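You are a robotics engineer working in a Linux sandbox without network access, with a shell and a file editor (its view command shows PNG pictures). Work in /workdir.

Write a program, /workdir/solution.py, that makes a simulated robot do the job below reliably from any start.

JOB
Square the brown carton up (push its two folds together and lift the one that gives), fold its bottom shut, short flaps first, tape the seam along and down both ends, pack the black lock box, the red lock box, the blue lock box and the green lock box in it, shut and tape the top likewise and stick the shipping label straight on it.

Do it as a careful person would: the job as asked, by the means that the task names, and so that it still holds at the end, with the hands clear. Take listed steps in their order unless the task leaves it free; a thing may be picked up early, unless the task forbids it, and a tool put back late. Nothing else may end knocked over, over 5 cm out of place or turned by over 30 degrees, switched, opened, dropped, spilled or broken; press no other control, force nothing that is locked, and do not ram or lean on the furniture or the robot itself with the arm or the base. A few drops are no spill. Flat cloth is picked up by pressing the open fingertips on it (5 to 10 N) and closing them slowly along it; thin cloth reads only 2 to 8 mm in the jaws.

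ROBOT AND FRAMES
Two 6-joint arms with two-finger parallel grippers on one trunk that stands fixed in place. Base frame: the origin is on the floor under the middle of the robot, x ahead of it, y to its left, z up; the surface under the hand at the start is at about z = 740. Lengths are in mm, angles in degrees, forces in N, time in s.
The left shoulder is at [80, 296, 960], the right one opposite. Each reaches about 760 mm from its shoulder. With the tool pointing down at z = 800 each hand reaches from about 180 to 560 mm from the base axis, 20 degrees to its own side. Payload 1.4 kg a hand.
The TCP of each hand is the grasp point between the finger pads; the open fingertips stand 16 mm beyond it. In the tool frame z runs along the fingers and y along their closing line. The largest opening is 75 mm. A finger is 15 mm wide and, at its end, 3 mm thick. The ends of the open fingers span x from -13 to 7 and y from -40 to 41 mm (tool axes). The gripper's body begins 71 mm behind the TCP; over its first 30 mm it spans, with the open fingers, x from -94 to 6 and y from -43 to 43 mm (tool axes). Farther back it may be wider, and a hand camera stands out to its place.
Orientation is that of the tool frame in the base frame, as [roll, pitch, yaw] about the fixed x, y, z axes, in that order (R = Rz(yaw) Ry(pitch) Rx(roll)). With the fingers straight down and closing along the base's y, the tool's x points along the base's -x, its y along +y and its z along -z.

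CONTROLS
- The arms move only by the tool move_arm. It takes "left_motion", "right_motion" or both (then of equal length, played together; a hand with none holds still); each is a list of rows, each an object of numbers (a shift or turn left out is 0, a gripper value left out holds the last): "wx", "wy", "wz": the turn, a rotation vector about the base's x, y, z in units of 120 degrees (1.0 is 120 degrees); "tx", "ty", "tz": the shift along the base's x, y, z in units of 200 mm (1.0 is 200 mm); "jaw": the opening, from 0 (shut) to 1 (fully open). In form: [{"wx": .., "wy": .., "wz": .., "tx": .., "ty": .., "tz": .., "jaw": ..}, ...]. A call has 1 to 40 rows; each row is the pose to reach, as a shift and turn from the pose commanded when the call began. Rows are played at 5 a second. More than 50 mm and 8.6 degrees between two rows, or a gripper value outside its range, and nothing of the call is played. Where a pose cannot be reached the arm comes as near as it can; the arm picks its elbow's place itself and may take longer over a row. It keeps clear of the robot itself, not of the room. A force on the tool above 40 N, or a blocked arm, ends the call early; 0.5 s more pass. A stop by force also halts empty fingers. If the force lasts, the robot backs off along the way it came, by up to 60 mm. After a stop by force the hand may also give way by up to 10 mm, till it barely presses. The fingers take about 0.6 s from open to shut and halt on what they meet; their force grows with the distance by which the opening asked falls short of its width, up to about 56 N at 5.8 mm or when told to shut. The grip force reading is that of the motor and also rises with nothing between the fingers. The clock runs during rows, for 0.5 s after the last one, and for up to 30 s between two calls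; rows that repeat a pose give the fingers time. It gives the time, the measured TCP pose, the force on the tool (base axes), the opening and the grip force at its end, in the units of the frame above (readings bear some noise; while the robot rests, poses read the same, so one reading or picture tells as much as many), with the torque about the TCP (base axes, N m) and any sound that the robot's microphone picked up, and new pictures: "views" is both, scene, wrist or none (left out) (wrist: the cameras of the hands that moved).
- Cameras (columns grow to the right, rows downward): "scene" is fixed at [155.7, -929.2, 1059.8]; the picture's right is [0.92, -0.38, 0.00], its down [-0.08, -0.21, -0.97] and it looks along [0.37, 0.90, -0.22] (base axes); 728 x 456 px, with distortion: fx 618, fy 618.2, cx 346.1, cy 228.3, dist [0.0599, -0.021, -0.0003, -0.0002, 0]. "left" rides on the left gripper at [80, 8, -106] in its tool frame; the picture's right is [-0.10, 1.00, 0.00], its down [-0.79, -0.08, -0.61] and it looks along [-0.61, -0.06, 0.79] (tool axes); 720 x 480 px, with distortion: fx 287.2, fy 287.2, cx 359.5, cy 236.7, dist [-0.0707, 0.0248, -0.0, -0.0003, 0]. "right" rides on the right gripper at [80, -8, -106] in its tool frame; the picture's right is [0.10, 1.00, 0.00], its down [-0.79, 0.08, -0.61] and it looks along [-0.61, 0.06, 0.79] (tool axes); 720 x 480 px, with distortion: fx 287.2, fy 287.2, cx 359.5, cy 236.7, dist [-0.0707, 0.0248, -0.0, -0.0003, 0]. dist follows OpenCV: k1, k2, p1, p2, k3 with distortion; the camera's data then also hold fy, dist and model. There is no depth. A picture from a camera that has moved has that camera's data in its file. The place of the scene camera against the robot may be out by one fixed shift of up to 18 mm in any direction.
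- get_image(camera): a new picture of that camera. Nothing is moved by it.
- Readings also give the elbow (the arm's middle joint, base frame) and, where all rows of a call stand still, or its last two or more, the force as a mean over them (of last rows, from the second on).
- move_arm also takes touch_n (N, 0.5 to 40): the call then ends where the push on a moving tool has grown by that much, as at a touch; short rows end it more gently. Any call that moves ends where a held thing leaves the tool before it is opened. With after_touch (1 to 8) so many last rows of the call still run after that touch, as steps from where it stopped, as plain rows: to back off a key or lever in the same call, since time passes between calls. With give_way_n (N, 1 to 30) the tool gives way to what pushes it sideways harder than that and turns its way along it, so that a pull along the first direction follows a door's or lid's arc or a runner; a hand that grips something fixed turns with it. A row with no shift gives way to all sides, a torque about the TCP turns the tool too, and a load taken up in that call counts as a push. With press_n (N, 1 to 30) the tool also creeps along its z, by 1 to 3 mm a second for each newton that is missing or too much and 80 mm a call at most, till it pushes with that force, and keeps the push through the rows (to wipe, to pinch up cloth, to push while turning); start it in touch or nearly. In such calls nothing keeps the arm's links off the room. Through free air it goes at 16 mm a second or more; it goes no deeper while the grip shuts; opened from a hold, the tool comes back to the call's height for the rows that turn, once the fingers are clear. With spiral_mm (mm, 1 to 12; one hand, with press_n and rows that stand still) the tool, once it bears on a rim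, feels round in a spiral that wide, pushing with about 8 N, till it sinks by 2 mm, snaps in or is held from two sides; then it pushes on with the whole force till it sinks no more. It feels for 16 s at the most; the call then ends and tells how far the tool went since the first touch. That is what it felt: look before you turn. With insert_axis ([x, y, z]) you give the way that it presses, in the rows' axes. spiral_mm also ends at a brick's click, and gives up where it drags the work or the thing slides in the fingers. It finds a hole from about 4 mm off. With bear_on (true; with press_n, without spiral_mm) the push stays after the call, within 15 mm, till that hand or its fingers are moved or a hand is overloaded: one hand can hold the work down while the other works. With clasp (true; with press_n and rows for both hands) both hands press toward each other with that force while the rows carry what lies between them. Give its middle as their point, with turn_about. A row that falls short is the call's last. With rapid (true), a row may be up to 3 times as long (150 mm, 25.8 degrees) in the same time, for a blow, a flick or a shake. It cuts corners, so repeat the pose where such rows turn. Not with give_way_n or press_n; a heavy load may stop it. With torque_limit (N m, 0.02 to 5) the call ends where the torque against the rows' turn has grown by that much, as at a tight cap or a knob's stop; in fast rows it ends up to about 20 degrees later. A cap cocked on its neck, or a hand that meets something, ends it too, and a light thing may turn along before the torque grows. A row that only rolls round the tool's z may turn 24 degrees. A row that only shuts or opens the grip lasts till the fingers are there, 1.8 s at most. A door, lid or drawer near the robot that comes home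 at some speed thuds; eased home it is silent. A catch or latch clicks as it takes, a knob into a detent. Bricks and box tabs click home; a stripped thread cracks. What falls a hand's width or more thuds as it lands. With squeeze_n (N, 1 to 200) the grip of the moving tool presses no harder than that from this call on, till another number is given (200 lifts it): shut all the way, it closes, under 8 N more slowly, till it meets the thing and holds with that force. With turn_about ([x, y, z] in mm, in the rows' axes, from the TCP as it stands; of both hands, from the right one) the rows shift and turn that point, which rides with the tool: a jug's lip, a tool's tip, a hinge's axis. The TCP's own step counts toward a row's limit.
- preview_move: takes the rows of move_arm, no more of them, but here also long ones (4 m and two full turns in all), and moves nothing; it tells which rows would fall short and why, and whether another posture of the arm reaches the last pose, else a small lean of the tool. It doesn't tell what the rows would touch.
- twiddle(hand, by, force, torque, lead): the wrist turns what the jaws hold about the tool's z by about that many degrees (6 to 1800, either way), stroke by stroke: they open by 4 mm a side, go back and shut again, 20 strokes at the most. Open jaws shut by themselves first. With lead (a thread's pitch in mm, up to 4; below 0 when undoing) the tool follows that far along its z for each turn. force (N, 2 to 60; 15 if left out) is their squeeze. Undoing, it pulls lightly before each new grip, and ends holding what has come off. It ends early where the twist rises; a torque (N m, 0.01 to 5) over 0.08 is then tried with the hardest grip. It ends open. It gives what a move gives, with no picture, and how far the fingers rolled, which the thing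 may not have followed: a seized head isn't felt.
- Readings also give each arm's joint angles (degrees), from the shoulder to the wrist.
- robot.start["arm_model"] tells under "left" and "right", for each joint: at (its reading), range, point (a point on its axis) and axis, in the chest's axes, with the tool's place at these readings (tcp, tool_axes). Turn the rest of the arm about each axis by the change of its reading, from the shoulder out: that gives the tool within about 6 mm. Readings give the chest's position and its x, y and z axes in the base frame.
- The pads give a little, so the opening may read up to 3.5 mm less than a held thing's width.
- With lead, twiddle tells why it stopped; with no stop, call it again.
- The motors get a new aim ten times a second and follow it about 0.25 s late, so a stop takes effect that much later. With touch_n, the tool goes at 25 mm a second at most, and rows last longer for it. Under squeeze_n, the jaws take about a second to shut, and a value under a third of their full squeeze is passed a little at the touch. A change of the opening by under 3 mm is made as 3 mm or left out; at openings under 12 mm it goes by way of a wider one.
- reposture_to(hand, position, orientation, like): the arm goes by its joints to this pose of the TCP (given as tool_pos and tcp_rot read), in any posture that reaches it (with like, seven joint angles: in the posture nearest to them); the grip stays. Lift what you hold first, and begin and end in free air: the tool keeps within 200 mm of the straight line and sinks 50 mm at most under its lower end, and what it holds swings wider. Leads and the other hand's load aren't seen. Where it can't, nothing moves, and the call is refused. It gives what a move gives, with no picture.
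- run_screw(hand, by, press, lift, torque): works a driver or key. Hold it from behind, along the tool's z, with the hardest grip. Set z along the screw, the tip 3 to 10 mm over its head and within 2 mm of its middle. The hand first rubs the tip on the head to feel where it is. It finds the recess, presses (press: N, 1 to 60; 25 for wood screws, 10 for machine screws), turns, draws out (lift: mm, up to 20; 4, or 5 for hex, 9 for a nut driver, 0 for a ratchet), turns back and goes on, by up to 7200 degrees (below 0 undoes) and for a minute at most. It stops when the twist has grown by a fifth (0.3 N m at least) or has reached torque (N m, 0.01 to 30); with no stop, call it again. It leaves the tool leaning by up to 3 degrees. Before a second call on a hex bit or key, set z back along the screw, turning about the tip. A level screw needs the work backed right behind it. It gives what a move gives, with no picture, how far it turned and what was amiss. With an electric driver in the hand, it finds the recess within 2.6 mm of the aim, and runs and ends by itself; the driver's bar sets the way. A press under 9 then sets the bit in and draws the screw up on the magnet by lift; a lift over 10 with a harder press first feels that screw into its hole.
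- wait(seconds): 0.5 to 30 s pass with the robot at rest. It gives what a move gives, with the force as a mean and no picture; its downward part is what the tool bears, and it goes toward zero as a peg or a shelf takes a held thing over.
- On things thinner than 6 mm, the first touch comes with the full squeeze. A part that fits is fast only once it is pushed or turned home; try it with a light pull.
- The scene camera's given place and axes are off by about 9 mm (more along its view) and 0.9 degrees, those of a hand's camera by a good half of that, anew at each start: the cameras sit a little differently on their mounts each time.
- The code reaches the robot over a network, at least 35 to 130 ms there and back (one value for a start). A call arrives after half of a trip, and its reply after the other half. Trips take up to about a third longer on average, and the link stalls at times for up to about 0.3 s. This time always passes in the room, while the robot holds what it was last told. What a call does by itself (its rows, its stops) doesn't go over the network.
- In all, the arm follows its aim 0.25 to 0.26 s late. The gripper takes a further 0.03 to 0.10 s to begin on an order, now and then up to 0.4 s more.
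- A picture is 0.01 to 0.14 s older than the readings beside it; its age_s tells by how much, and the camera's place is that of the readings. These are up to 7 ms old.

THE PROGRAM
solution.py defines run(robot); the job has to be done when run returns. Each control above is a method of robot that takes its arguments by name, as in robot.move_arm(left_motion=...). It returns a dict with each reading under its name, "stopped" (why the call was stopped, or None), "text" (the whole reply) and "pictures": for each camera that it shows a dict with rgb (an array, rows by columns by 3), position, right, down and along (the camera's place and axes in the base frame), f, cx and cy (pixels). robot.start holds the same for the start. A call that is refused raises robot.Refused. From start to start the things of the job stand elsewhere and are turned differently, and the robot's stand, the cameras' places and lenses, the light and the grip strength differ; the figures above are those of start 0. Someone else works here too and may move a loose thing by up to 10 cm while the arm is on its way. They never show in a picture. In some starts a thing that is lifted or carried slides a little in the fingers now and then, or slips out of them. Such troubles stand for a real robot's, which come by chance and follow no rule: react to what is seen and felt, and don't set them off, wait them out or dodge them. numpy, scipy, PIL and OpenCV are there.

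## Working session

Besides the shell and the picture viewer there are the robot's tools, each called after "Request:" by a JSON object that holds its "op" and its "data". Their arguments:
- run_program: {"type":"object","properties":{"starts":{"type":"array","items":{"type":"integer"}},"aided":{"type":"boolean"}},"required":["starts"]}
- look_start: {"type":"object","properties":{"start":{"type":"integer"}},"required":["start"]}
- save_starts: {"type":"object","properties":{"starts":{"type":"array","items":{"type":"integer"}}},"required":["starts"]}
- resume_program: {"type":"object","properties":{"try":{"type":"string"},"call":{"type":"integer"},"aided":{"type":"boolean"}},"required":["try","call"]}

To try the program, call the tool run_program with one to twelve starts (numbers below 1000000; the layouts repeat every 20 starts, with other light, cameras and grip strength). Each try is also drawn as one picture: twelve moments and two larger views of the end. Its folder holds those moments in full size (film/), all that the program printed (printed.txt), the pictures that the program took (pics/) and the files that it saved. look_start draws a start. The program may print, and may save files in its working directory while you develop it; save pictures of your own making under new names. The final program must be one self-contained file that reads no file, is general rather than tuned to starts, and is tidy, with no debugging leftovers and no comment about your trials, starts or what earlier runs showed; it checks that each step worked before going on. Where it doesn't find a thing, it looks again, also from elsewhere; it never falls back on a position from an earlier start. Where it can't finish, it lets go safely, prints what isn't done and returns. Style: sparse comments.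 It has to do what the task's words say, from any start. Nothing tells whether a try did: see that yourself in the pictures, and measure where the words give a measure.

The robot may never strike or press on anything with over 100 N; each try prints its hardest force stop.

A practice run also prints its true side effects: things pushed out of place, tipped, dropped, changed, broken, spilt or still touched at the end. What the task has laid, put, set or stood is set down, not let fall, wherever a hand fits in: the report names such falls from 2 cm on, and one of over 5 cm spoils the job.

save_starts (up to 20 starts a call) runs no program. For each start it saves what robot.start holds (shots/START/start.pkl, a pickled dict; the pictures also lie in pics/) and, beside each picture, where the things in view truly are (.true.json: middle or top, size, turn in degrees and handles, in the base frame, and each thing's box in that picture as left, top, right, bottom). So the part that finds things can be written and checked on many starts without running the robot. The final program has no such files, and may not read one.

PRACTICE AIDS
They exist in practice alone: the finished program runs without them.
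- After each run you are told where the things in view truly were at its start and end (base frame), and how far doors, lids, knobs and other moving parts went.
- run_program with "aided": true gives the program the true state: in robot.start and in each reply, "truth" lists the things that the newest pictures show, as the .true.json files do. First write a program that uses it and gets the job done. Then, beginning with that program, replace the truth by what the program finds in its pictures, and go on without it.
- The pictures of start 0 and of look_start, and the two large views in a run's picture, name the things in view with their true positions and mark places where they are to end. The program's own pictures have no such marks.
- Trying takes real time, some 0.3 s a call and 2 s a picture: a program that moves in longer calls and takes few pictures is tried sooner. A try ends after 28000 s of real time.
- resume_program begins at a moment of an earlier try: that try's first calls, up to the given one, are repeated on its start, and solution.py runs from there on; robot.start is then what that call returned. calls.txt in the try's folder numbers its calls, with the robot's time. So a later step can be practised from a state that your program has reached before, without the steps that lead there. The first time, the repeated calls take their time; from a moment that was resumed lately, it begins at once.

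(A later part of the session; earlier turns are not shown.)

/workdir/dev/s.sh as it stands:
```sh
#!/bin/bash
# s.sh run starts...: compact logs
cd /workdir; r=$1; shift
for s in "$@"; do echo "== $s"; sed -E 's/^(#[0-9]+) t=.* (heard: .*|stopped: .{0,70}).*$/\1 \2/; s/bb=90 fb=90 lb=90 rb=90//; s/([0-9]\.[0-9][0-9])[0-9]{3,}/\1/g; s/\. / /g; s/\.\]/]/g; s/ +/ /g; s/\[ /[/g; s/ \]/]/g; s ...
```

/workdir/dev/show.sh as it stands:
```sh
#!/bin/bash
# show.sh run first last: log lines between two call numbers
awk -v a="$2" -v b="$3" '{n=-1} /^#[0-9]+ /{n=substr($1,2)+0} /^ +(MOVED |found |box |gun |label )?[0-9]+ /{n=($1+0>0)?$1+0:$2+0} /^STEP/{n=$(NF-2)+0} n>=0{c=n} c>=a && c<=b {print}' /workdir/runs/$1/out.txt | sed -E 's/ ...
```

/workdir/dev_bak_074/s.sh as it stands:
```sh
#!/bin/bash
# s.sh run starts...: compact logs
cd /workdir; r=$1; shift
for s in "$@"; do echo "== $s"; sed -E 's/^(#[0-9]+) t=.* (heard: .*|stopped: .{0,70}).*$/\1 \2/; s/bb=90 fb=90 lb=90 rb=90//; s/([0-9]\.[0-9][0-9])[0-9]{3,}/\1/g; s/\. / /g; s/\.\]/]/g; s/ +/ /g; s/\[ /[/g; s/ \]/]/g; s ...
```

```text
truly, at the start (base frame, mm): brown carton middle [449.0, -12.0, 742.0], turned -90.0 degrees; black lock box middle [455.0, 172.0, 758.0], turned 76.0 degrees; brown carton inside top [410.0, -12.0, 818.0], turned -90.0 degrees; red lock box middle [367.0, 295.0, 758.0], turned 22.0 degrees; blue lock box middle [587.0, 175.0, 758.0], turned -74.0 degrees; green lock box middle [517.0, 300.0, 758.0], turned -6.0 degrees; shipping label middle [691.0, 159.0, 815.0], turned -93.0 degrees; brown carton front bottom flap middle [366.0, -11.0, 742.0], turned to 0.0 degrees (shut 90.0, open 0.0); brown carton left bottom flap middle [370.0, 24.0, 748.0], turned to 0.0 degrees (shut 90.0,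 open 0.0); brown carton back bottom flap middle [365.0, -161.0, 751.0], turned to 0.0 degrees (shut 90.0, open 0.0); brown carton right bottom flap middle [368.0, -196.0, 744.0], turned to -0.0 degrees (shut 90.0, open 0.0); brown carton left wall middle [450.0, 23.0, 748.0], turned to 2.0 degrees (shut 90.0, open 0.0); brown carton back wall middle [449.0, -162.0, 751.0], turned to 178.0 degrees (shut 90.0, open 0.0); brown carton right wall middle [448.0, -197.0, 744.0], turned to 2.0 degrees (shut 90.0, open 0.0); brown carton left top flap middle [530.0, 23.0, 748.0], turned to 0.0 degrees (shut 90.0, open 0.0); brown carton front top flap middle [533.0, -12.0, 742.0], turned to 0.0 degrees (shut 90.0, open 0.0)
truly, at the end (base frame, mm): brown carton middle [491.0, -96.0, 787.0], turned -52.0 degrees; shipping label middle [410.0, -173.0, 835.0], turned -142.0 degrees; brown carton back top flap middle [400.0, -168.0, 833.0], turned to 90.2 degrees (shut 90.0, open 0.0); brown carton back wall middle [370.0, -191.0, 787.0], turned to 90.5 degrees (shut 90.0, open 0.0); brown carton right top flap middle [476.0, -202.0, 829.0], turned to 89.9 degrees (shut 90.0, open 0.0); brown carton left top flap middle [386.0, -86.0, 829.0], turned to 89.9 degrees (shut 90.0, open 0.0); brown carton back bottom flap middle [400.0, -168.0, 742.0], turned to 90.0 degrees (shut 90.0, open 0.0); brown carton front top flap middle [461.0, -120.0, 833.0], turned to 90.2 degrees (shut 90.0, open 0.0); brown carton right wall middle [499.0, -232.0, 787.0], turned to 89.5 degrees (shut 90.0, open 0.0); blue tape gun middle [492.0, -389.0, 769.0], turned 1.0 degrees; brown carton left wall middle [362.0, -56.0, 787.0], turned to 89.5 degrees (shut 90.0, open 0.0)
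truly, parts that move: brown carton front bottom flap turns from 90 (shut) to 0 (open) degrees: 0 at the start, -5.6 to 90.3 on the way, 90 at the end; brown carton left bottom flap turns from 90 (shut) to 0 (open) degrees: 0 at the start, 0 to 120.5 on the way, 89.7 at the end; brown carton back bottom flap turns from 90 (shut) to 0 (open) degrees: 0 at the start, -14 to 90.3 on the way, 90 at the end; brown carton right bottom flap turns from 90 (shut) to 0 (open) degrees: -0 at the start, -0 to 121.6 on the way, 89.7 at the end; brown carton left wall turns from 90 (shut) to 0 (open) degrees: 2 at the start, 2 to 135 on the way, 89.5 at the end; brown carton back wall turns from 90 (shut) to 0 (open) degrees: 178 at the start, 45 to 178 on the way, 90.5 at the end; brown carton right wall turns from 90 (shut) to 0 (open) degrees: 2 at the start, 2 to 135 on the way, 89.5 at the end; brown carton left top flap turns from 90 (shut) to 0 (open) degrees: 0 at the start, 0 to 117.6 on the way, 89.9 at the end

start 264: the program ran to its end; ended at 751 s after 272 calls; force stops 0; side effects: none; picture: runs/089_start264/film.png
truly, at the start (base frame, mm): brown carton middle [309.0, -85.0, 742.0], turned -95.0 degrees; black lock box middle [288.0, 162.0, 758.0], turned 129.0 degrees; brown carton inside top [269.0, -81.0, 818.0], turned -95.0 degrees; red lock box middle [255.0, 291.0, 758.0], turned -107.0 degrees; blue lock box middle [433.0, 168.0, 758.0], turned 39.0 degrees; green lock box middle [371.0, 320.0, 758.0], turned -83.0 degrees; shipping label middle [622.0, 162.0, 815.0], turned -58.0 degrees; brown carton left bottom flap middle [232.0, -42.0, 748.0], turned to 0.0 degrees (shut 90.0, open 0.0); brown carton left wall middle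 [312.0, -50.0, 748.0], turned to 2.0 degrees (shut 90.0, open 0.0); brown carton front bottom flap middle [225.0, -77.0, 742.0], turned to 0.0 degrees (shut 90.0, open 0.0); brown carton left top flap middle [391.0, -57.0, 748.0], turned to 0.0 degrees (shut 90.0, open 0.0); brown carton front top flap middle [392.0, -93.0, 742.0], turned to 0.0 degrees (shut 90.0, open 0.0); brown carton back bottom flap middle [211.0, -226.0, 751.0], turned to 0.0 degrees (shut 90.0, open 0.0); brown carton back wall middle [294.0, -234.0, 751.0], turned to 178.0 degrees (shut 90.0, open 0.0); brown carton back top flap middle [378.0, -242.0, 751.0], turned to 0.0 degrees (shut 90.0, open 0.0); brown carton right bottom flap middle [212.0, -262.0, 744.0], turned to -0.0 degrees (shut 90.0, open 0.0)
truly, at the end (base frame, mm): brown carton middle [439.0, -111.0, 895.0], turned -49.0 degrees; black lock box middle [288.0, 162.0, 758.0], turned 129.0 degrees; red lock box middle [255.0, 291.0, 758.0], turned -107.0 degrees; blue lock box middle [433.0, 168.0, 758.0], turned 39.0 degrees; green lock box middle [371.0, 320.0, 758.0], turned -83.0 degrees; shipping label middle [622.0, 162.0, 815.0], turned -58.0 degrees; brown carton front top flap middle [375.0, -166.0, 895.0], turned to 0.7 degrees (shut 90.0, open 0.0); brown carton right top flap middle [451.0, -248.0, 819.0], turned to -0.0 degrees (shut 90.0, open 0.0); brown carton left top flap middle [306.0, -79.0, 818.0], turned to 1.2 degrees (shut 90.0, open 0.0); brown carton back top flap middle [376.0, -166.0, 743.0], turned to 1.2 degrees (shut 90.0, open 0.0); blue tape gun middle [441.0, -483.0, 769.0], turned 59.0 degrees; brown carton right wall middle [512.0, -196.0, 818.0], turned to 89.9 degrees (shut 90.0,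 open 0.0); brown carton front bottom flap middle [474.0, -81.0, 857.0], turned to 90.1 degrees (shut 90.0, open 0.0); brown carton left wall middle [366.0, -26.0, 818.0], turned to 89.9 degrees (shut 90.0, open 0.0); brown carton right bottom flap middle [519.0, -140.0, 819.0], turned to 89.8 degrees (shut 90.0, open 0.0); brown carton back wall middle [439.0, -111.0, 742.0], turned to 90.1 degrees (shut 90.0, open 0.0)
truly, parts that move: brown carton left bottom flap turns from 90 (shut) to 0 (open) degrees: 0 at the start, 0 to 121 on the way, 89.8 at the end; brown carton left wall turns from 90 (shut) to 0 (open) degrees: 2 at the start, 2 to 135 on the way, 89.9 at the end; brown carton front bottom flap turns from 90 (shut) to 0 (open) degrees: 0 at the start, -0.1 to 90.3 on the way, 90.1 at the end; brown carton left top flap turns from 90 (shut) to 0 (open) degrees: 0 at the start, 0 to 1.3 on the way, 1.2 at the end; brown carton front top flap turns from 90 (shut) to 0 (open) degrees: 0 at the start, -0.9 to 1.4 on the way, 0.7 at the end; brown carton back bottom flap turns from 90 (shut) to 0 (open) degrees: 0 at the start, -14.5 to 90.3 on the way, 90.1 at the end; brown carton back wall turns from 90 (shut) to 0 (open) degrees: 178 at the start, 45 to 178 on the way, 90.1 at the end; brown carton back top flap turns from 90 (shut) to 0 (open) degrees: 0 at the start, 0 to 1.4 on the way, 1.2 at the end

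start 265: the program ran to its end; ended at 1110 s after 488 calls; force stops 0; side effects: none; picture: runs/089_start265/film.png
truly, at the start (base frame, mm): brown carton middle [379.0, -85.0, 742.0], turned -77.0 degrees; black lock box middle [487.0, 115.0, 758.0], turned 34.0 degrees; brown carton inside top [341.0, -94.0, 818.0], turned -77.0 degrees; red lock box middle [404.0, 296.0, 758.0], turned -128.0 degrees; blue lock box middle [698.0, 78.0, 758.0], turned -35.0 degrees; green lock box middle [550.0, 336.0, 758.0], turned -113.0 degrees; shipping label middle [682.0, 259.0, 815.0], turned -101.0 degrees; brown carton left bottom flap middle [294.0, -69.0, 748.0], turned to 0.0 degrees (shut 90.0, open 0.0); brown carton front bottom flap middle [297.0, -104.0, 742.0], turned to 0.0 degrees (shut 90.0, open 0.0); brown carton left wall middle [371.0, -51.0, 748.0], turned to 2.0 degrees (shut 90.0, open 0.0); brown carton left top flap middle [449.0, -33.0, 748.0], turned to 0.0 degrees (shut 90.0, open 0.0); brown carton front top flap middle [461.0, -67.0, 742.0], turned to 0.0 degrees (shut 90.0, open 0.0); brown carton back bottom flap middle [331.0, -250.0, 751.0], turned to 0.0 degrees (shut 90.0, open 0.0); brown carton back wall middle [412.0, -231.0, 751.0], turned to 178.0 degrees (shut 90.0, open 0.0); brown carton right bottom flap middle [342.0, -283.0, 744.0], turned to -0.0 degrees (shut 90.0, open 0.0); brown carton right wall middle [420.0, -266.0, 744.0], turned to 2.0 degrees (shut 90.0, open 0.0)
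truly, at the end (base frame, mm): brown carton middle [487.0, -92.0, 787.0], turned -52.0 degrees; shipping label middle [402.0, -164.0, 835.0], turned -142.0 degrees; brown carton back top flap middle [397.0, -165.0, 833.0], turned to 90.2 degrees (shut 90.0, open 0.0); brown carton back wall middle [367.0, -188.0, 787.0], turned to 90.4 degrees (shut 90.0, open 0.0); brown carton right top flap middle [473.0, -198.0, 829.0], turned to 89.9 degrees (shut 90.0, open 0.0); brown carton left top flap middle [382.0, -82.0, 829.0], turned to 89.9 degrees (shut 90.0, open 0.0); brown carton back bottom flap middle [397.0, -165.0, 742.0], turned to 90.0 degrees (shut 90.0, open 0.0); brown carton front top flap middle [457.0, -116.0, 833.0], turned to 90.2 degrees (shut 90.0, open 0.0); brown carton right wall middle [496.0, -228.0, 787.0], turned to 89.6 degrees (shut 90.0, open 0.0); brown carton left wall middle [358.0, -52.0, 787.0], turned to 89.6 degrees (shut 90.0, open 0.0); blue tape gun middle [567.0, -463.0, 769.0], turned 31.0 degrees
truly, parts that move: brown carton left bottom flap turns from 90 (shut) to 0 (open) degrees: 0 at the start, 0 to 120.2 on the way, 89.7 at the end; brown carton front bottom flap turns from 90 (shut) to 0 (open) degrees: 0 at the start, -4.1 to 90.3 on the way, 90 at the end; brown carton left wall turns from 90 (shut) to 0 (open) degrees: 2 at the start, 2 to 135 on the way, 89.6 at the end; brown carton left top flap turns from 90 (shut) to 0 (open) degrees: 0 at the start, 0 to 120.4 on the way, 89.9 at the end; brown carton front top flap turns from 90 (shut) to 0 (open) degrees: 0 at the start, -15.8 to 90.3 on the way, 90.2 at the end; brown carton back bottom flap turns from 90 (shut) to 0 (open) degrees: 0 at the start,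 -14.1 to 90.3 on the way, 90 at the end; brown carton back wall turns from 90 (shut) to 0 (open) degrees: 178 at the start, 45 to 178 on the way, 90.4 at the end; brown carton right bottom flap turns from 90 (shut) to 0 (open) degrees: -0 at the start, -0 to 120.5 on the way, 89.7 at the end

start 267: the program ran to its end; ended at 1103 s after 496 calls; force stops 0; side effects: none; picture: runs/089_start267/film.png
truly, at the start (base frame, mm): brown carton middle [523.0, -95.0, 742.0], turned -87.0 degrees; black lock box middle [445.0, 103.0, 758.0], turned -2.0 degrees; brown carton inside top [483.0, -97.0, 818.0], turned -87.0 degrees; red lock box middle [380.0, 206.0, 758.0], turned 46.0 degrees; blue lock box middle [571.0, 100.0, 758.0], turned 88.0 degrees; green lock box middle [486.0, 235.0, 758.0], turned 84.0 degrees; shipping label middle [693.0, 87.0, 815.0], turned -74.0 degrees; brown carton left bottom flap middle [441.0, -64.0, 748.0], turned to 0.0 degrees (shut 90.0, open 0.0); brown carton front bottom flap middle [439.0, -100.0, 742.0], turned to 0.0 degrees (shut 90.0, open 0.0); brown carton left wall middle [520.0, -60.0, 748.0], turned to 2.0 degrees (shut 90.0, open 0.0); brown carton back bottom flap middle [448.0, -249.0, 751.0], turned to 0.0 degrees (shut 90.0, open 0.0); brown carton right bottom flap middle [454.0, -284.0, 744.0], turned to -0.0 degrees (shut 90.0, open 0.0); brown carton back wall middle [532.0, -244.0, 751.0], turned to 178.0 degrees (shut 90.0, open 0.0); brown carton left top flap middle [600.0, -55.0, 748.0], turned to 0.0 degrees (shut 90.0, open 0.0); brown carton front top flap middle [606.0, -90.0, 742.0], turned to 0.0 degrees (shut 90.0, open 0.0); brown carton right wall middle [534.0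, -280.0, 744.0], turned to 2.0 degrees (shut 90.0, open 0.0)
truly, at the end (base frame, mm): shipping label middle [409.0, -171.0, 835.0], turned -141.0 degrees; brown carton back top flap middle [399.0, -171.0, 833.0], turned to 90.2 degrees (shut 90.0, open 0.0); brown carton back wall middle [369.0, -194.0, 787.0], turned to 90.3 degrees (shut 90.0, open 0.0); brown carton right top flap middle [475.0, -204.0, 829.0], turned to 89.9 degrees (shut 90.0, open 0.0); brown carton left top flap middle [383.0, -89.0, 829.0], turned to 89.9 degrees (shut 90.0, open 0.0); brown carton back bottom flap middle [399.0, -171.0, 742.0], turned to 90.0 degrees (shut 90.0, open 0.0); brown carton front top flap middle [459.0, -122.0, 833.0], turned to 90.2 degrees (shut 90.0, open 0.0); brown carton right wall middle [498.0, -234.0, 787.0], turned to 89.7 degrees (shut 90.0, open 0.0); brown carton left wall middle [359.0, -59.0, 787.0], turned to 89.7 degrees (shut 90.0, open 0.0); blue tape gun middle [489.0, -501.0, 769.0], turned 7.0 degrees
truly, parts that move: brown carton left bottom flap turns from 90 (shut) to 0 (open) degrees: 0 at the start, 0 to 118.2 on the way, 89.7 at the end; brown carton front bottom flap turns from 90 (shut) to 0 (open) degrees: 0 at the start, -2.8 to 90.3 on the way, 90 at the end; brown carton left wall turns from 90 (shut) to 0 (open) degrees: 2 at the start, 2 to 91.9 on the way, 89.7 at the end; brown carton back bottom flap turns from 90 (shut) to 0 (open) degrees: 0 at the start, -14.7 to 90.3 on the way, 90 at the end; brown carton right bottom flap turns from 90 (shut) to 0 (open) degrees: -0 at the start, -0 to 122.8 on the way, 89.7 at the end; brown carton back wall turns from 90 (shut) to 0 (open) degrees: 178 at the start, 45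 to 178 on the way, 90.3 at the end; brown carton left top flap turns from 90 (shut) to 0 (open) degrees: 0 at the start, 0 to 118.8 on the way, 89.9 at the end; brown carton front top flap turns from 90 (shut) to 0 (open) degrees: 0 at the start, -16.3 to 90.3 on the way, 90.2 at the end

start 270: the program ran to its end; ended at 1052 s after 481 calls; force stops 0; side effects: none; picture: runs/089_start270/film.png
truly, at the start (base frame, mm): brown carton middle [430.0, -65.0, 742.0], turned -90.0 degrees; black lock box middle [611.0, 37.0, 758.0], turned 51.0 degrees; brown carton inside top [390.0, -65.0, 818.0], turned -90.0 degrees; red lock box middle [336.0, 319.0, 758.0], turned -31.0 degrees; blue lock box middle [466.0, 320.0, 758.0], turned 167.0 degrees; green lock box middle [428.0, 144.0, 758.0], turned 33.0 degrees; shipping label middle [625.0, 180.0, 815.0], turned -90.0 degrees; brown carton front bottom flap middle [346.0, -65.0, 742.0], turned to 0.0 degrees (shut 90.0, open 0.0); brown carton left bottom flap middle [350.0, -30.0, 748.0], turned to 0.0 degrees (shut 90.0, open 0.0); brown carton left wall middle [430.0, -30.0, 748.0], turned to 2.0 degrees (shut 90.0, open 0.0); brown carton back bottom flap middle [346.0, -215.0, 751.0], turned to 0.0 degrees (shut 90.0, open 0.0); brown carton back wall middle [430.0, -215.0, 751.0], turned to 178.0 degrees (shut 90.0, open 0.0); brown carton right bottom flap middle [350.0, -250.0, 744.0], turned to -0.0 degrees (shut 90.0, open 0.0); brown carton left top flap middle [510.0, -30.0, 748.0], turned to 0.0 degrees (shut 90.0, open 0.0); brown carton front top flap middle [514.0, -65.0, 742.0], turned to 0.0 degrees (shut 90.0, open 0.0); brown carton right wall middle [430.0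, -250.0, 744.0], turned to 2.0 degrees (shut 90.0, open 0.0)
truly, at the end (base frame, mm): brown carton middle [475.0, -97.0, 787.0], turned -50.0 degrees; shipping label middle [398.0, -176.0, 835.0], turned -140.0 degrees; brown carton back top flap middle [387.0, -171.0, 833.0], turned to 90.2 degrees (shut 90.0, open 0.0); brown carton back wall middle [357.0, -196.0, 787.0], turned to 90.3 degrees (shut 90.0, open 0.0); brown carton right top flap middle [463.0, -203.0, 829.0], turned to 89.9 degrees (shut 90.0, open 0.0); brown carton left top flap middle [369.0, -90.0, 829.0], turned to 89.9 degrees (shut 90.0, open 0.0); brown carton back bottom flap middle [387.0, -171.0, 742.0], turned to 90.0 degrees (shut 90.0, open 0.0); brown carton front top flap middle [446.0, -122.0, 833.0], turned to 90.2 degrees (shut 90.0, open 0.0); brown carton right wall middle [488.0, -233.0, 787.0], turned to 89.7 degrees (shut 90.0, open 0.0); brown carton left wall middle [345.0, -60.0, 787.0], turned to 89.7 degrees (shut 90.0, open 0.0); blue tape gun middle [522.0, -451.0, 769.0], turned 10.0 degrees
truly, parts that move: brown carton front bottom flap turns from 90 (shut) to 0 (open) degrees: 0 at the start, -3.8 to 90.3 on the way, 90 at the end; brown carton left bottom flap turns from 90 (shut) to 0 (open) degrees: 0 at the start, 0 to 123.1 on the way, 89.7 at the end; brown carton left wall turns from 90 (shut) to 0 (open) degrees: 2 at the start, 2 to 134.9 on the way, 89.7 at the end; brown carton back bottom flap turns from 90 (shut) to 0 (open) degrees: 0 at the start, -14.9 to 90.3 on the way, 90 at the end; brown carton back wall turns from 90 (shut) to 0 (open) degrees: 178 at the start, 45.1 to 178 on the way, 90.3 at the end; brown carton right bottom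 flap turns from 90 (shut) to 0 (open) degrees: -0 at the start, -0 to 119.3 on the way, 89.7 at the end; brown carton left top flap turns from 90 (shut) to 0 (open) degrees: 0 at the start, 0 to 118.5 on the way, 89.9 at the end; brown carton front top flap turns from 90 (shut) to 0 (open) degrees: 0 at the start, -13.8 to 90.3 on the way, 90.2 at the end

start 278: the program ran to its end; ended at 1040 s after 476 calls; force stops 0; side effects: none; picture: runs/089_start278/film.png
truly, at the start (base frame, mm): brown carton middle [480.0, -115.0, 742.0], turned -90.0 degrees; black lock box middle [571.0, 267.0, 758.0], turned -100.0 degrees; brown carton inside top [440.0, -115.0, 818.0], turned -90.0 degrees; red lock box middle [352.0, 182.0, 758.0], turned 88.0 degrees; blue lock box middle [446.0, 82.0, 758.0], turned -179.0 degrees; green lock box middle [540.0, 168.0, 758.0], turned -9.0 degrees; shipping label middle [675.0, 130.0, 815.0], turned -90.0 degrees; brown carton left bottom flap middle [400.0, -80.0, 748.0], turned to 0.0 degrees (shut 90.0, open 0.0); brown carton front bottom flap middle [396.0, -115.0, 742.0], turned to 0.0 degrees (shut 90.0, open 0.0); brown carton left wall middle [480.0, -80.0, 748.0], turned to 2.0 degrees (shut 90.0, open 0.0); brown carton back bottom flap middle [396.0, -265.0, 751.0], turned to 0.0 degrees (shut 90.0, open 0.0); brown carton right bottom flap middle [400.0, -300.0, 744.0], turned to -0.0 degrees (shut 90.0, open 0.0); brown carton back wall middle [480.0, -265.0, 751.0], turned to 178.0 degrees (shut 90.0, open 0.0); brown carton left top flap middle [560.0, -80.0, 748.0], turned to 0.0 degrees (shut 90.0, open 0.0); brown carton front top flap middle [564.0, -115.0, 742.0], turned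 to 0.0 degrees (shut 90.0, open 0.0); brown carton right wall middle [480.0, -300.0, 744.0], turned to 2.0 degrees (shut 90.0, open 0.0)
truly, at the end (base frame, mm): brown carton middle [491.0, -97.0, 787.0], turned -50.0 degrees; shipping label middle [416.0, -173.0, 835.0], turned -139.0 degrees; brown carton back top flap middle [403.0, -171.0, 833.0], turned to 90.2 degrees (shut 90.0, open 0.0); brown carton back wall middle [373.0, -196.0, 787.0], turned to 90.3 degrees (shut 90.0, open 0.0); brown carton right top flap middle [479.0, -203.0, 829.0], turned to 89.9 degrees (shut 90.0, open 0.0); brown carton left top flap middle [385.0, -90.0, 829.0], turned to 89.9 degrees (shut 90.0, open 0.0); brown carton back bottom flap middle [403.0, -171.0, 742.0], turned to 90.0 degrees (shut 90.0, open 0.0); brown carton front top flap middle [462.0, -121.0, 833.0], turned to 90.2 degrees (shut 90.0, open 0.0); brown carton right wall middle [504.0, -232.0, 787.0], turned to 89.7 degrees (shut 90.0, open 0.0); brown carton left wall middle [360.0, -61.0, 787.0], turned to 89.7 degrees (shut 90.0, open 0.0); blue tape gun middle [563.0, -497.0, 769.0], turned 9.0 degrees
truly, parts that move: brown carton left bottom flap turns from 90 (shut) to 0 (open) degrees: 0 at the start, 0 to 119.4 on the way, 89.7 at the end; brown carton front bottom flap turns from 90 (shut) to 0 (open) degrees: 0 at the start, -1.9 to 90.3 on the way, 90 at the end; brown carton left wall turns from 90 (shut) to 0 (open) degrees: 2 at the start, 2 to 135 on the way, 89.7 at the end; brown carton back bottom flap turns from 90 (shut) to 0 (open) degrees: 0 at the start, -14.6 to 90.3 on the way, 90 at the end; brown carton right bottom flap turns from 90 (shut) to 0 (open) degrees: -0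 at the start, -0 to 120.7 on the way, 89.7 at the end; brown carton back wall turns from 90 (shut) to 0 (open) degrees: 178 at the start, 45 to 178 on the way, 90.3 at the end; brown carton left top flap turns from 90 (shut) to 0 (open) degrees: 0 at the start, 0 to 120.7 on the way, 89.9 at the end; brown carton front top flap turns from 90 (shut) to 0 (open) degrees: 0 at the start, -15.7 to 90.3 on the way, 90.2 at the end
```

```bash
cd /workdir; G="Trouble|TROUBLE|RECOV|DONE|Not done|stopped|out of reach" W=190 T=14 dev/s.sh 089 248 251 256 260 261 262 263 264 265 267 270 278 | grep -v "^$"
```

```text
== 248
#41 t=140.8 (252) | l [297.4 -128.3 745.7] err [0.4 1.4 5.7] F [0.9 -0.7 -9.1] w 0.0 left hand out of reach, approached as far as the arm can: row 2 (row 2: the arm would meet the robot's bo
Trouble with squaring the carton up: an arm fell short of its aim
TROUBLE at 42
#44 t=143.9 (255) | l [291.4 -121.2 744.2] err [5.1 3 -25.1] F [-5.1 2.7 7.1] w 0.0 left hand out of reach, approached as far as the arm can: row 2 (row 2: the arm would meet the robot's bod
#52 t=161.3 (268) | l [297.3 -129.7 745.7] err [0.3 0.2 5.8] F [1.1 -0.8 -9.4] w 0.0 left hand out of reach, approached as far as the arm can: row 2 (row 2: the arm would meet the robot's bo
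Trouble with squaring the carton up: an arm fell short of its aim
TROUBLE at 53
#55 t=164.6 (271) | l [291.4 -122.1 744.2] err [5.2 3.4 -25.2] F [-5.2 2.7 7.1] w 0.0 left hand out of reach, approached as far as the arm can: row 2 (row 2: the arm would meet the robot's b
#63 t=181.8 (285) | l [296.8 -130 745.8] err [-0.4 0.4 5.8] F [1 -0.6 -9] w 0.0 left hand out of reach, approached as far as the arm can: row 2 (row 2: the arm would meet the robot's body; s
Trouble with squaring the carton up: an arm fell short of its aim
TROUBLE at 64
#66 t=185.1 (287) | l [291.7 -126.2 745.1] err [6 -0.4 -24.3] F [-5.1 3 6.6] w 0.0 left hand out of reach, approached as far as the arm can: row 2 (row 2: the arm would meet the robot's body
DONE 552 1224.1
== 251
Trouble with squaring the carton up: the carton cannot be squared up
TROUBLE at 280
#321 stopped: stopped in row 5 (left hand): the force on the tool passed its limit a
Trouble with squaring the carton up: stopped in row 5 (left hand): the force on the tool passed its limit at 40 N (the readings are from after the stop); the commanded pose is now the measur
TROUBLE at 323
Trouble with squaring the carton up: the flat carton is out of reach
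TROUBLE at 334
Trouble with squaring the carton up: no room to square the carton up
TROUBLE at 340
Trouble with squaring the carton up: no room to square the carton up
TROUBLE at 346
Not done: squaring the carton up, standing it on end, folding and taping the bottom, turning it over, packing the boxes, folding and taping the top, labelling, putting the tape gun back, cle
== 256
DONE 477 1098.2
== 260
Trouble with folding and taping the bottom: the first long flap is not in the fingers
TROUBLE at 168
Trouble with folding and taping the bottom: the first long flap is not in the fingers
TROUBLE at 201
Trouble with folding and taping the bottom: the first long flap is not in the fingers
TROUBLE at 234
Trouble with folding and taping the bottom: the first long flap is not in the fingers
TROUBLE at 267
Trouble with folding and taping the bottom: the first long flap is not in the fingers
TROUBLE at 310
Not done: folding and taping the bottom, turning it over, packing the boxes, folding and taping the top, labelling, putting the tape gun back, clearing the hands
== 261
DONE 461 1016.5
== 262
DONE 540 1213.5
== 263
#50 stopped: stopped in row 4 (right hand): the held thing left the tool; the comma
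Trouble with folding and taping the bottom: stopped in row 4 (right hand): the held thing left the tool; the commanded pose is now the measured one
TROUBLE at 52
DONE 484 1060.4
== 264
Trouble with turning it over: no free way for the left hand to [312 -168 908]
TROUBLE at 168
Trouble with turning it over: no free way for the left hand to [312 -167 908]
TROUBLE at 176
Trouble with turning it over: no free way for the left hand to [310 -169 908]
TROUBLE at 184
Trouble with turning it over: no free way for the left hand to [311 -169 908]
TROUBLE at 192
Trouble with turning it over: the carton does not stand in its place
TROUBLE at 265
Not done: turning it over, packing the boxes, folding and taping the top, labelling, putting the tape gun back, clearing the hands
== 265
DONE 488 1110.4
== 267
#270 stopped: stopped in row 8 (left hand): the held thing left the tool; the comman
Trouble with packing the boxes: stopped in row 8 (left hand): the held thing left the tool; the commanded pose is now the measured one
TROUBLE at 272
DONE 496 1103.4
== 270
DONE 481 1051.7
== 278
DONE 476 1039.9
```

```bash
cd /workdir; G="STEP|square|drag|found.*flat|found.*carton|pin|walls|skim|move|nudge|MOVED" W=140 dev/s.sh 089 251 | grep -v "stays\|found.*(black|red)" | head -70
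```

```text
== 251
STEP 0 looking the table over 0 0.0 0
STEP 1 making room 17 79.9 26
move blue left 27.95 0 [585 240 180]
 MOVED 25 blue [-7 2 -9] 1 0
move black left 27.66 0 [660 140 0]
STEP 2 squaring the carton up 37 131.1 31
square [377.4 -212.3 -53.3] [(15.575, 33)] [] -999
square [454.5 -24.2 -13.3] [(15.575, 33)] [(15.0, 136)] 49.575
square [442.5 -24.2 -13.3] [(15.575, 25)] [(15.0, 136)] 49.575
move red right 27.33 0 [635 -210 20]
 MOVED 45 red [-7 0 -11] 0 0
square [454.5 -24.2 -13.3] [(15.575, 33)] [(15.0, 136)] 49.575
square [454.5 -24.2 -13.3] [(15.575, 33)] [(15.0, 136)] 49.575
square [454.5 -24.2 -13.3] [(15.575, 33)] [(15.0, 136)] 49.575
 found 48 flat [377 -213.2 -53.5] [(0.88, 1766)] err [-0.9 -2 0.4] 
drag [377 -213.2 -53.5] [454.5 -24.2 -13.3] right 15.0 80 0 0 -75
 MOVED 54 flat [104 159 0] 9 0
 found 58 flat [481.1 -50.5 -44.8] [(0.23, 502), (0.99, 1991), (0.62, 1254), (0.56, 1107), (0.47, 1063)] err [-0.4 -1.5 0] 
square [481.1 -50.5 -44.8] [(15.575, 33)] [(14.25, 112)] 49.825
square [467.4 -31.2 -14.8] [(15.575, 33)] [(15.0, 136)] 49.575
square [455.4 -31.2 -14.8] [(15.575, 33)] [(15.0, 136)] 49.575
square [467.4 -31.2 -14.8] [(15.575, 33)] [(15.0, 136)] 49.575
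square [467.4 -31.2 -14.8] [(15.575, 33)] [(15.0, 136)] 49.575
square [467.4 -31.2 -14.8] [(15.575, 33)] [(15.0, 136)] 49.575
square [467.4 -31.2 -14.8] [(15.575, 33)] [(15.0, 136)] 49.575
 found 59 flat [480 -51.7 -44.9] [(1.0, 2007)] err [-1.5 -2.7 -0] 
drag [480 -51.7 -44.9] [467.4 -31.2 -14.8] right 15.0 100 0 0 -75
 MOVED 65 flat [9 4 0] 2 0
 found 68 flat [489.2 -46 -43.3] [(0.57, 1190), (0.99, 2074), (0.58, 1264), (0.59, 1197), (0.44, 1010)] err [-1.2 -1.1 -0.5] 
square [489.2 -46 -43.3] [(15.575, 33)] [(15.0, 111)] 49.825
square [455 -27.6 -13.3] [(15.575, 33)] [(15.0, 136)] 49.575
square [443 -27.6 -13.3] [(15.575, 25)] [(15.0, 136)] 49.575
square [455 -27.6 -13.3] [(15.575, 33)] [(15.0, 136)] 49.575
square [455 -27.6 -13.3] [(15.575, 33)] [(15.0, 136)] 49.575
square [455 -27.6 -13.3] [(15.575, 33)] [(15.0, 136)] 49.575
square [455 -27.6 -13.3] [(15.575, 33)] [(15.0, 136)] 49.575
 found 69 flat [487.6 -44.6 -43] [(0.97, 2011)] err [-2.8 0.4 -0.1] 
drag [487.6 -44.6 -43] [455 -27.6 -13.3] right 15.0 100 0 0 -75
 found 79 flat [493.5 -48.8 -40.1] [(0.51, 1080), (0.98, 2012), (0.75, 1570), (0.58, 1161), (0.43, 965)] err [-0.9 -0.8 0.8] 
square [493.5 -48.8 -40.1] [(15.575, 33)] [(15.0, 136)] 50.575
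square [458.3 -32.3 -10.1] [(15.575, 33)] [(15.0, 136)] 49.575
square [446.3 -32.3 -10.1] [(15.575, 33)] [(15.0, 136)] 49.575
square [458.3 -32.3 -10.1] [(15.575, 33)] [(15.0, 136)] 49.575
square [458.3 -32.3 -10.1] [(15.575, 33)] [(15.0, 136)] 49.575
square [458.3 -32.3 -10.1] [(15.575, 33)] [(15.0, 136)] 49.575
square [458.3 -32.3 -10.1] [(15.575, 33)] [(15.0, 136)] 49.575
 found 80 flat [494.3 -49 -39.9] [(0.98, 1693)] err [-0.2 -1 0.9] 
drag [494.3 -49 -39.9] [458.3 -32.3 -10.1] right 15.0 100 0 0 -75
 found 89 flat [493.5 -49.6 -39.9] [(0.27, 584), (0.97, 1993), (0.57, 1241), (0.57, 1153), (0.44, 1012)] err [-1 -0.6 -0] 
square [493.5 -49.6 -39.9] [(15.575, 33)] [(15.0, 136)] 50.575
square [458.3 -33.3 -9.9] [(15.575, 33)] [(15.0, 136)] 49.575
square [446.3 -33.3 -9.9] [(15.575, 33)] [(15.0, 136)] 49.575
square [458.3 -33.3 -9.9] [(15.575, 33)] [(15.0, 136)] 49.575
square [458.3 -33.3 -9.9] [(15.575, 33)] [(15.0, 136)] 49.575
square [458.3 -33.3 -9.9] [(15.575, 33)] [(15.0, 136)] 49.575
square [458.3 -33.3 -9.9] [(15.575, 33)] [(15.0, 136)] 49.575
 found 90 flat [494.5 -49.8 -39.8] [(1.0, 1754)] err [0.1 -0.8 0.1] 
drag [494.5 -49.8 -39.8] [458.3 -33.3 -9.9] right 15.0 100 0 0 -75
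 found 99 flat [492.6 -49 -38.7] [(0.32, 684), (0.98, 2054), (0.58, 1260), (0.57, 1155), (0.44, 1009)] err [-0.9 -1.1 0.1] 
square [492.6 -49 -38.7] [(15.575, 33)] [(15.0, 136)] 50.575
 found 100 flat [494.2 -50.3 -38.4] [(0.96, 1114)] err [0.8 -2.4 0.5] 
skim left 1.4 6.96
pin 4.5 1.4 3.1 [-114.6 37.1 4.5]
skim right 0.9 5.54
walls [513.4 -26.5 -40.6 25.1 0 2.4 -8.2 0] 0.36 649.23 2.0
 found 118 flat [495.1 -50.3 -40.1] [(0.99, 1847)] err [-1.3 -0.3 0.8] 
square [495.1 -50.3 -40.1] [(15.575, 33)] [(15.0, 136)] 50.575
 found 119 flat [497.2 -53.2 -39.9] [(0.94, 1140)] err [0.8 -3.3 1] 
skim left 1.7 5.00
```

```bash
cd /workdir; W=150 dev/show.sh 089_start260 40 170 | grep -v "stays\|^#" | awk 'NR<=75' 
```

```text
 found 55 brown carton [424.5 -90.5 -21] [(0.95, 1856)] err None 
square [424.5 -90.5 -21] [(15.575, 33)] [(15.0, 136)] 49.825
 found 56 brown carton [425 -93.5 -20.6] [(0.84, 1004), (0.84, 1004), (0.86, 1019), (0.63, 769), (0.61, 733)] err None 
skim left 2.0 9.64
pin 4.5 2.0 2.4 [-116.3 38.3 4.4]
skim right 0.4 2.18
 K [387 -169.5 731.7] yaw -29.1 z [-0.88, 0.41, 0.25]
walls [439.3 -69.8 -21.3 17.6 0 0.2 -15.3 0] 0.35 638.43 2.0
 found 74 brown carton [427.1 -90.8 -21.9] [(0.95, 1833)] err None 
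square [427.1 -90.8 -21.9] [(15.575, 33)] [(15.0, 111)] 49.825
 found 75 brown carton [427 -93.7 -21.3] [(0.87, 1070), (0.87, 1070), (0.62, 749), (0.87, 1068), (0.86, 1050)] err [-2 -2.1 1] 
skim left 2.3 8.24
pin 4.5 2.3 0.5 [-118.7 38.8 2.8]
 found 83 brown carton [429.1 -91 -22.8] [(0.96, 1833)] err None 
square [429.1 -91 -22.8] [(15.575, 33)] [(15.0, 111)] 49.825
 found 84 brown carton [429.9 -93.9 -22.5] [(0.81, 1026), (0.81, 1026), (0.63, 751), (0.62, 753), (0.81, 1023)] err [-0 -2.3 0.7] 
skim left 2.0 10.24
pin 5.4 2.0 3.2 [-114.7 38 5.2]
skim right 0.4 0.77
 K [395.1 -165.4 743.2] yaw -30.0 z [-0.88, 0.46, 0.1]
walls [410.8 -111.2 -26.8 -19.6 2.2 3 3.5 1] 0.40 587.41 2.0
 found 102 brown carton [431.4 -90.3 -23.9] [(0.96, 1869)] err None 
square [431.4 -90.3 -23.9] [(15.575, 33)] [(15.0, 111)] 49.825
 found 103 brown carton [433.3 -93.6 -24.1] [(0.9, 1112)] err [0.3 -2.1 0.1] 
skim left 2.2 6.03
pin 5.4 2.2 2.0 [-116.8 37.2 4.2]
skim right 0.4 1.51
 K [413.6 -133.9 806] yaw -27.5 z [-0.89, 0.46, -0.01] rw=55
walls [440.2 -90.4 -25.3 0.3 -1.7 -2.2 -13 -1.9] 0.85 1470.09 91.9
 found 121 carton [438.9 -87.1 818.2] -26.3 shear 1.9 [-1 -0 3 4] [(0.92, 2548)] err [-0.4 1.9 -0.4 -0.7]
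 K [435.4 -89.5 818.6] yaw -26.4 z [-0.9, 0.44, 0.0] rw=92
shear 1.90
STEP 3 standing it on end 121 329.7 37
stand left (7.2, 0, -55, 90, -20)
 found 123 carton [438.9 -87.1 818.2] -26.3 shear 1.9 [-1 -0 3 4] [(0.9, 872)] err [-0.4 1.9 -0.6 -0.8]
 K [435.4 -89.5 818.9] yaw -26.3 z [-0.9, 0.44, -0.0] rw=92
 MOVED 126 brown carton [-75 -88 132] 64 92
 MOVED 127 brown carton [4 -2 -9] 0 91
 3.1 K [422.8 -134.3 861.4] yaw 37.1 rw=88
 found 131 carton [428.8 -134.9 860.5] 38.9 shear -2.5 [-1 -3 -1 -2] [(0.87, 2948)] err [1.9 -1.3 -0.6 0.9]
 K [422.3 -134 861.1] yaw 37.2 rw=88
STEP 4 folding and taping the bottom 131 356.7 39
move gun [460 -440 60] -70 0 0 30.0
 found 132 blue tape gun [468.3 -413.4 14.7] [(0.88, 544)] err [-0 2.8 -0.1] 
 in hand gun [0.3 0 5.9]
 gun 134 21.7 ('err', array([-1.5, -0.2, -1.8]), -0.1, 0) F [0.2 0.1 0.4]
 found 141 blue tape gun [459.6 -436.4 60.2] [(0.98, 1166)] err [-2 2.9 0.4] 
 found 142 carton [429.8 -134.9 860.5] 38.3 shear -1.8 [-1 -3 -1 -3] [(0.86, 2567)] err [3 -1.3 -0.6 0.3]
 K [422.3 -134 861.1] yaw 37.2 rw=88
short 32.66
 found 144 carton [428.9 -135.4 860.5] 38.9 shear -2.7 [-1 -3 -2 -2] [(0.88, 3067)] err [2.1 -1.8 -0.6 0.9]
 K [422.3 -134 861.1] yaw 37.2 rw=88
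 148 20 [2.3 -2.9 -1.1] [-2.8 3.3 -0.5] K [419.5 -130.2 861.2] yaw 38.0 lb=28 rb=14 rw=89
 149 35 [2 -2.5 -1.5] [-3.1 4.1 -3.1] K [416.5 -126.2 861.2] yaw 38.0 lb=43 rb=17 rw=89
 150 50 [1.7 -2.2 -2.2] [-2.6 3.4 -4.2] K [416.7 -125.7 861.2] yaw 38.1 lb=58 rb=35 rw=89
 151 70 [1.6 -2.2 -3.6] [-3.1 3.7 -4.9] K [416.5 -125.5 861.2] yaw 38.2 lb=74 rb=45 rw=89
 152 90 [1.8 -2.5 -4.4] [-2.8 4.4 -7.6] K [416.3 -125.5 861.2] yaw 38.2 lb=93 rb=47 rw=89
 MOVED 153 brown carton [-7 8 0] 4 90
 153 105 [1.4 -1.8 -3.6] [-2.8 2.3 -6.1] K [402.3 -109.7 861.2] yaw 42.9 lb=109 rb=22 rw=92
 154 118 [0.1 -0.1 -2.5] [-0.8 2 -11.3] K [402.7 -108.2 861.1] yaw 43.0 lb=112 rb=22 rw=92
 MOVED 155 brown carton [-27 18 0] -2 90
 found 157 carton [387 -94.2 860.5] 41.2 shear 0.5 [0 63 -4 67] [(0.19, 477), (0.62, 1529), (0.36, 1298), (0.28, 768), (0.37, 1189)] err [4.4 -0.4 -0.
 K [378.6 -93.5 861.2] yaw 40.3 lb=64 rb=22 rw=91
lay 65.75 [(0, 58, 45), (-45, 51, 195)] [(24.0, 867), (21.75, 277)]
 found 158 carton [387 -94.2 860.5] 41.2 shear 0.5 [0 63 -4 67] [(0.77, 1316)] err [4.5 -0.4 -0.7 0.2]
 K [378.5 -93.5 861.2] yaw 40.2 lb=64 rb=22 rw=91
 160 [-0.2 -4.5 5] [1 -0.4 1.7] K [380.3 -94.7 861.7] yaw 40.2 lb=64 rb=22 rw=91
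 MOVED 161 brown carton [40 -42 -1] 0 90
 161 [0.9 -0.8 0.6] [-1.7 -2.2 -0.1] K [420.5 -137.2 861.3] yaw 39.9 lb=64 rb=22 rw=91
 found 164 carton [427.2 -137 860.5] 40.7 shear 0.2 [-1 61 -1 69] [(0.81, 2596)] err [2.1 -0.3 -0.7 -0.1]
 K [420.5 -137 861.2] yaw 40.0 lb=64 rb=22 rw=91
 pinch 0 37.8 [1 80 80 90 11.4] [14.4]
 pinch 180 28.6 [-1 90 80 -90 12.9] [13.9]
long [(37.76, 0), (28.56, 180)]
 found 165 carton [427.2 -137 860.5] 40.7 shear 0.2 [-1 61 -1 69] [(0.83, 1653)] err [2.1 -0.5 -0.7 -0.1]
```

```bash
cd /workdir; W=170 G="Trouble|STEP|found.*carton|inspect|short|long|foot|MOVED" dev/show.sh 089_start260 166 240 | head -32; echo; W=170 dev/show.sh 089_start264 155 200 | grep -v "stays" | head -40
```

```text
 167 foot [0.2 0.2 -4.3] 2.8 K [419.8 -136.3 861.4] yaw 39.7 fb=-4 lb=95 rb=18
 MOVED 168 brown carton [-14 -16 -2] 3 81
Trouble with folding and taping the bottom: the first long flap is not in the fingers
 inspect 175 [(0.73, 2606), (0.88, 2699), (0.73, 2601), (0.51, 1927), (0.45, 1179), (0.55, 1926)] (array([411.9, -155.2, 46.4, -3.1, 0.6, 62.1, -2.4, 16.1]), 0.90, 2675.8
STEP 4 folding and taping the bottom 176 470.3 55
 found 177 carton [411.9 -153.7 860.5] 45.6 shear -1.9 [1 61 -2 15] [(0.9, 2592)] err [0.8 0.1 -0.6 0.7]
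short 25.03
 found 178 carton [411.9 -153.7 860.5] 45.6 shear -1.9 [1 61 -2 15] [(0.76, 1440)] err [0.5 0.1 -0.7 0.5]
 MOVED 181 brown carton [-26 21 0] -2 90
 MOVED 182 brown carton [-11 11 0] 0 90
 MOVED 183 brown carton [-8 9 0] 0 90
 found 190 carton [367.5 -110.1 860.5] 46.4 shear -2.2 [2 63 -4 76] [(0.27, 858), (0.7, 1745), (0.35, 1204), (0.3, 1048), (0.47, 1274)] err [3.8 0.8 -0.7 1.3]
 found 191 carton [367.5 -110.1 860.5] 46.4 shear -2.2 [2 63 -4 76] [(0.83, 1580)] err [3.8 1.1 -0.7 1]
 MOVED 194 brown carton [54 -23 0] -5 90
 found 197 carton [424.7 -136.8 860.5] 40.1 shear 2.1 [-0 62 -2 76] [(0.77, 2470), (0.77, 2470), (0.28, 814), (0.35, 1339), (0.45, 1580)] err [1.1 -0.1 -0.7 -0.6]
long [(34.24, 0), (23.98, 180)]
 found 198 carton [424.7 -136.8 860.5] 40.1 shear 2.1 [-0 62 -2 76] [(0.85, 1701)] err [1.1 -0.1 -0.7 -0.6]
 200 foot [-0.2 0.3 -4.2] 2.8 K [420.4 -137.7 861.4] yaw 39.8 fb=-3 lb=101 rb=20
 MOVED 201 brown carton [-13 -14 -2] 3 81
Trouble with folding and taping the bottom: the first long flap is not in the fingers
 inspect 208 [(0.73, 2311), (0.86, 2484), (0.73, 2308), (0.54, 1859), (0.33, 1004), (0.53, 1750)] (array([414.5, -152.7, 45.7, -2.8, 0.9, 63.2, -2.5, 17.7]), 0.87, 2437.9
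STEP 4 folding and taping the bottom 209 555.0 67
 found 210 carton [413.5 -151.1 860.5] 45.0 shear -3.0 [1 61 -2 17] [(0.88, 2494)] err [0.7 1 -0.6 0.6]
short 21.83
 found 211 carton [413.5 -151.1 860.5] 45.0 shear -3.0 [1 61 -2 17] [(0.73, 1418)] err [0.2 1 -0.7 0.4]
 MOVED 214 brown carton [-26 23 0] -1 90
 MOVED 215 brown carton [-12 11 0] 0 90
 MOVED 216 brown carton [-7 8 0] 0 90
 found 223 carton [369.1 -107.4 860.5] 45.9 shear -2.7 [1 60 -3 80] [(0.29, 929), (0.7, 1883), (0.3, 1073), (0.25, 1049), (0.31, 1070)] err [2.3 0.4 -0.6 1.1]
 found 224 carton [369.1 -107.4 860.5] 45.9 shear -2.7 [1 60 -3 80] [(0.85, 1618)] err [1.9 0.5 -0.7 0.9]
 MOVED 227 brown carton [52 -24 1] -5 90
 found 230 carton [426.8 -136.7 860.5] 40.5 shear -2.7 [1 64 -2 87] [(0.79, 2634), (0.79, 2634), (0.34, 1228), (0.54, 1853), (0.29, 988)] err [1.4 -1.1 -0.6 0.8]

 found 157 blue tape gun [373.4 -432.4 30.6] [(0.95, 1070)] err [0.7 3.1 0.5] 
 found 158 carton [409.4 -120.1 860.5] 44.4 shear 0.6 [90 90 89 90] [(0.84, 2940)] err [-0.4 1.7 -0.7 0.3]
 K [410.4 -122.3 861.2] yaw 44.0 rw=90
sealed 1 True
STEP 5 turning it over 158 420.6 57
lay 65.75 [(0, 58, 45), (-45, 58, 180)] [(24.0, 867), (21.75, 300)]
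 found 159 carton [409.4 -120.1 860.5] 44.4 shear 0.6 [90 90 89 90] [(0.86, 1422)] err [-0.4 1.6 -0.8 0.3]
 K [410.4 -122.3 861.3] yaw 44.1 rw=90
 161 [0.6 -1 2.5] [1.4 -0.9 4] K [406.6 -122.2 861.4] yaw 45.4 rw=90
 MOVED 162 brown carton [46 41 83] -1 170
 162 [3.8 0.5 5.6] [2.8 -0.7 7.5] K [410.1 -127.8 869.3] yaw 43.9 z [0.71, 0.69, 0.17] rw=90
 MOVED 163 brown carton [43 26 -49] -4 180
 163 [3.4 0.9 1.7] [2 -0.5 0.7] K [442 -110.4 819] yaw 40.0 z [0.77, 0.64, -0.0] rw=90
 found 166 carton [440.9 -109.8 818.2] 40.3 shear 0.0 [-1 1 1 -1] [(0.97, 2416)] err [-0.9 -0.7 -0.2 -0.1]
 K [442.4 -109.6 818.4] yaw 40.3 z [0.76, 0.65, -0.0] rw=90
stand left (3.2, 0, -45, 90, -20)
 aside right 167 [240 -330 990]
Trouble with turning it over: no free way for the left hand to [312 -168 908]
TROUBLE at 168
 inspect 174 [(0.97, 2456), (0.43, 1584), (0.97, 2456), (0.6, 2144)] (array([441.6, -109.9, 40 , 0.8, -0.6, 0.9, 56 , 0.5]), 0.96, 2505.78, True, 2)
 K [442.4 -109.6 818.4] yaw 40.3 z [0.76, 0.65, -0.0] rw=90
STEP 5 turning it over 175 469.8 65
stand left (2.5, 0, -45, 90, -20)
 aside right 175 [240 -330 990]
Trouble with turning it over: no free way for the left hand to [312 -167 908]
TROUBLE at 176
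 inspect 182 [(0.9, 2551), (0.52, 1965), (0.4, 1634), (0.28, 1016), (0.97, 2565), (0.66, 2628)] (array([439.6, -110.9, 40.1, -0.2, -0.7, 1.6, 3.3, -0.7]), 0.96, 2565.75, 
 K [442.4 -109.5 818.4] yaw 40.3 z [0.76, 0.65, 0.0] rw=90
STEP 5 turning it over 183 489.7 70
stand left (0.5, 0, -45, 90, -20)
 aside right 183 [240 -330 990]
 TIGHT left 184 other -4.0
Trouble with turning it over: no free way for the left hand to [310 -169 908]
TROUBLE at 184
 inspect 190 [(0.97, 2674), (0.52, 1911), (0.38, 1523), (0.35, 1305), (0.97, 2675), (0.7, 2711)] (array([439.8, -110.8, 40.1, 0.8, -0.9, 0.7, 3.6, 0.7]), 0.97, 2667.38, T
 K [442.4 -109.5 818.4] yaw 40.3 z [0.76, 0.65, 0.0] rw=90
STEP 5 turning it over 191 508.7 74
stand left (0.4, 0, -45, 90, -20)
 aside right 191 [240 -330 990]
 TIGHT left 192 other -4.0
```

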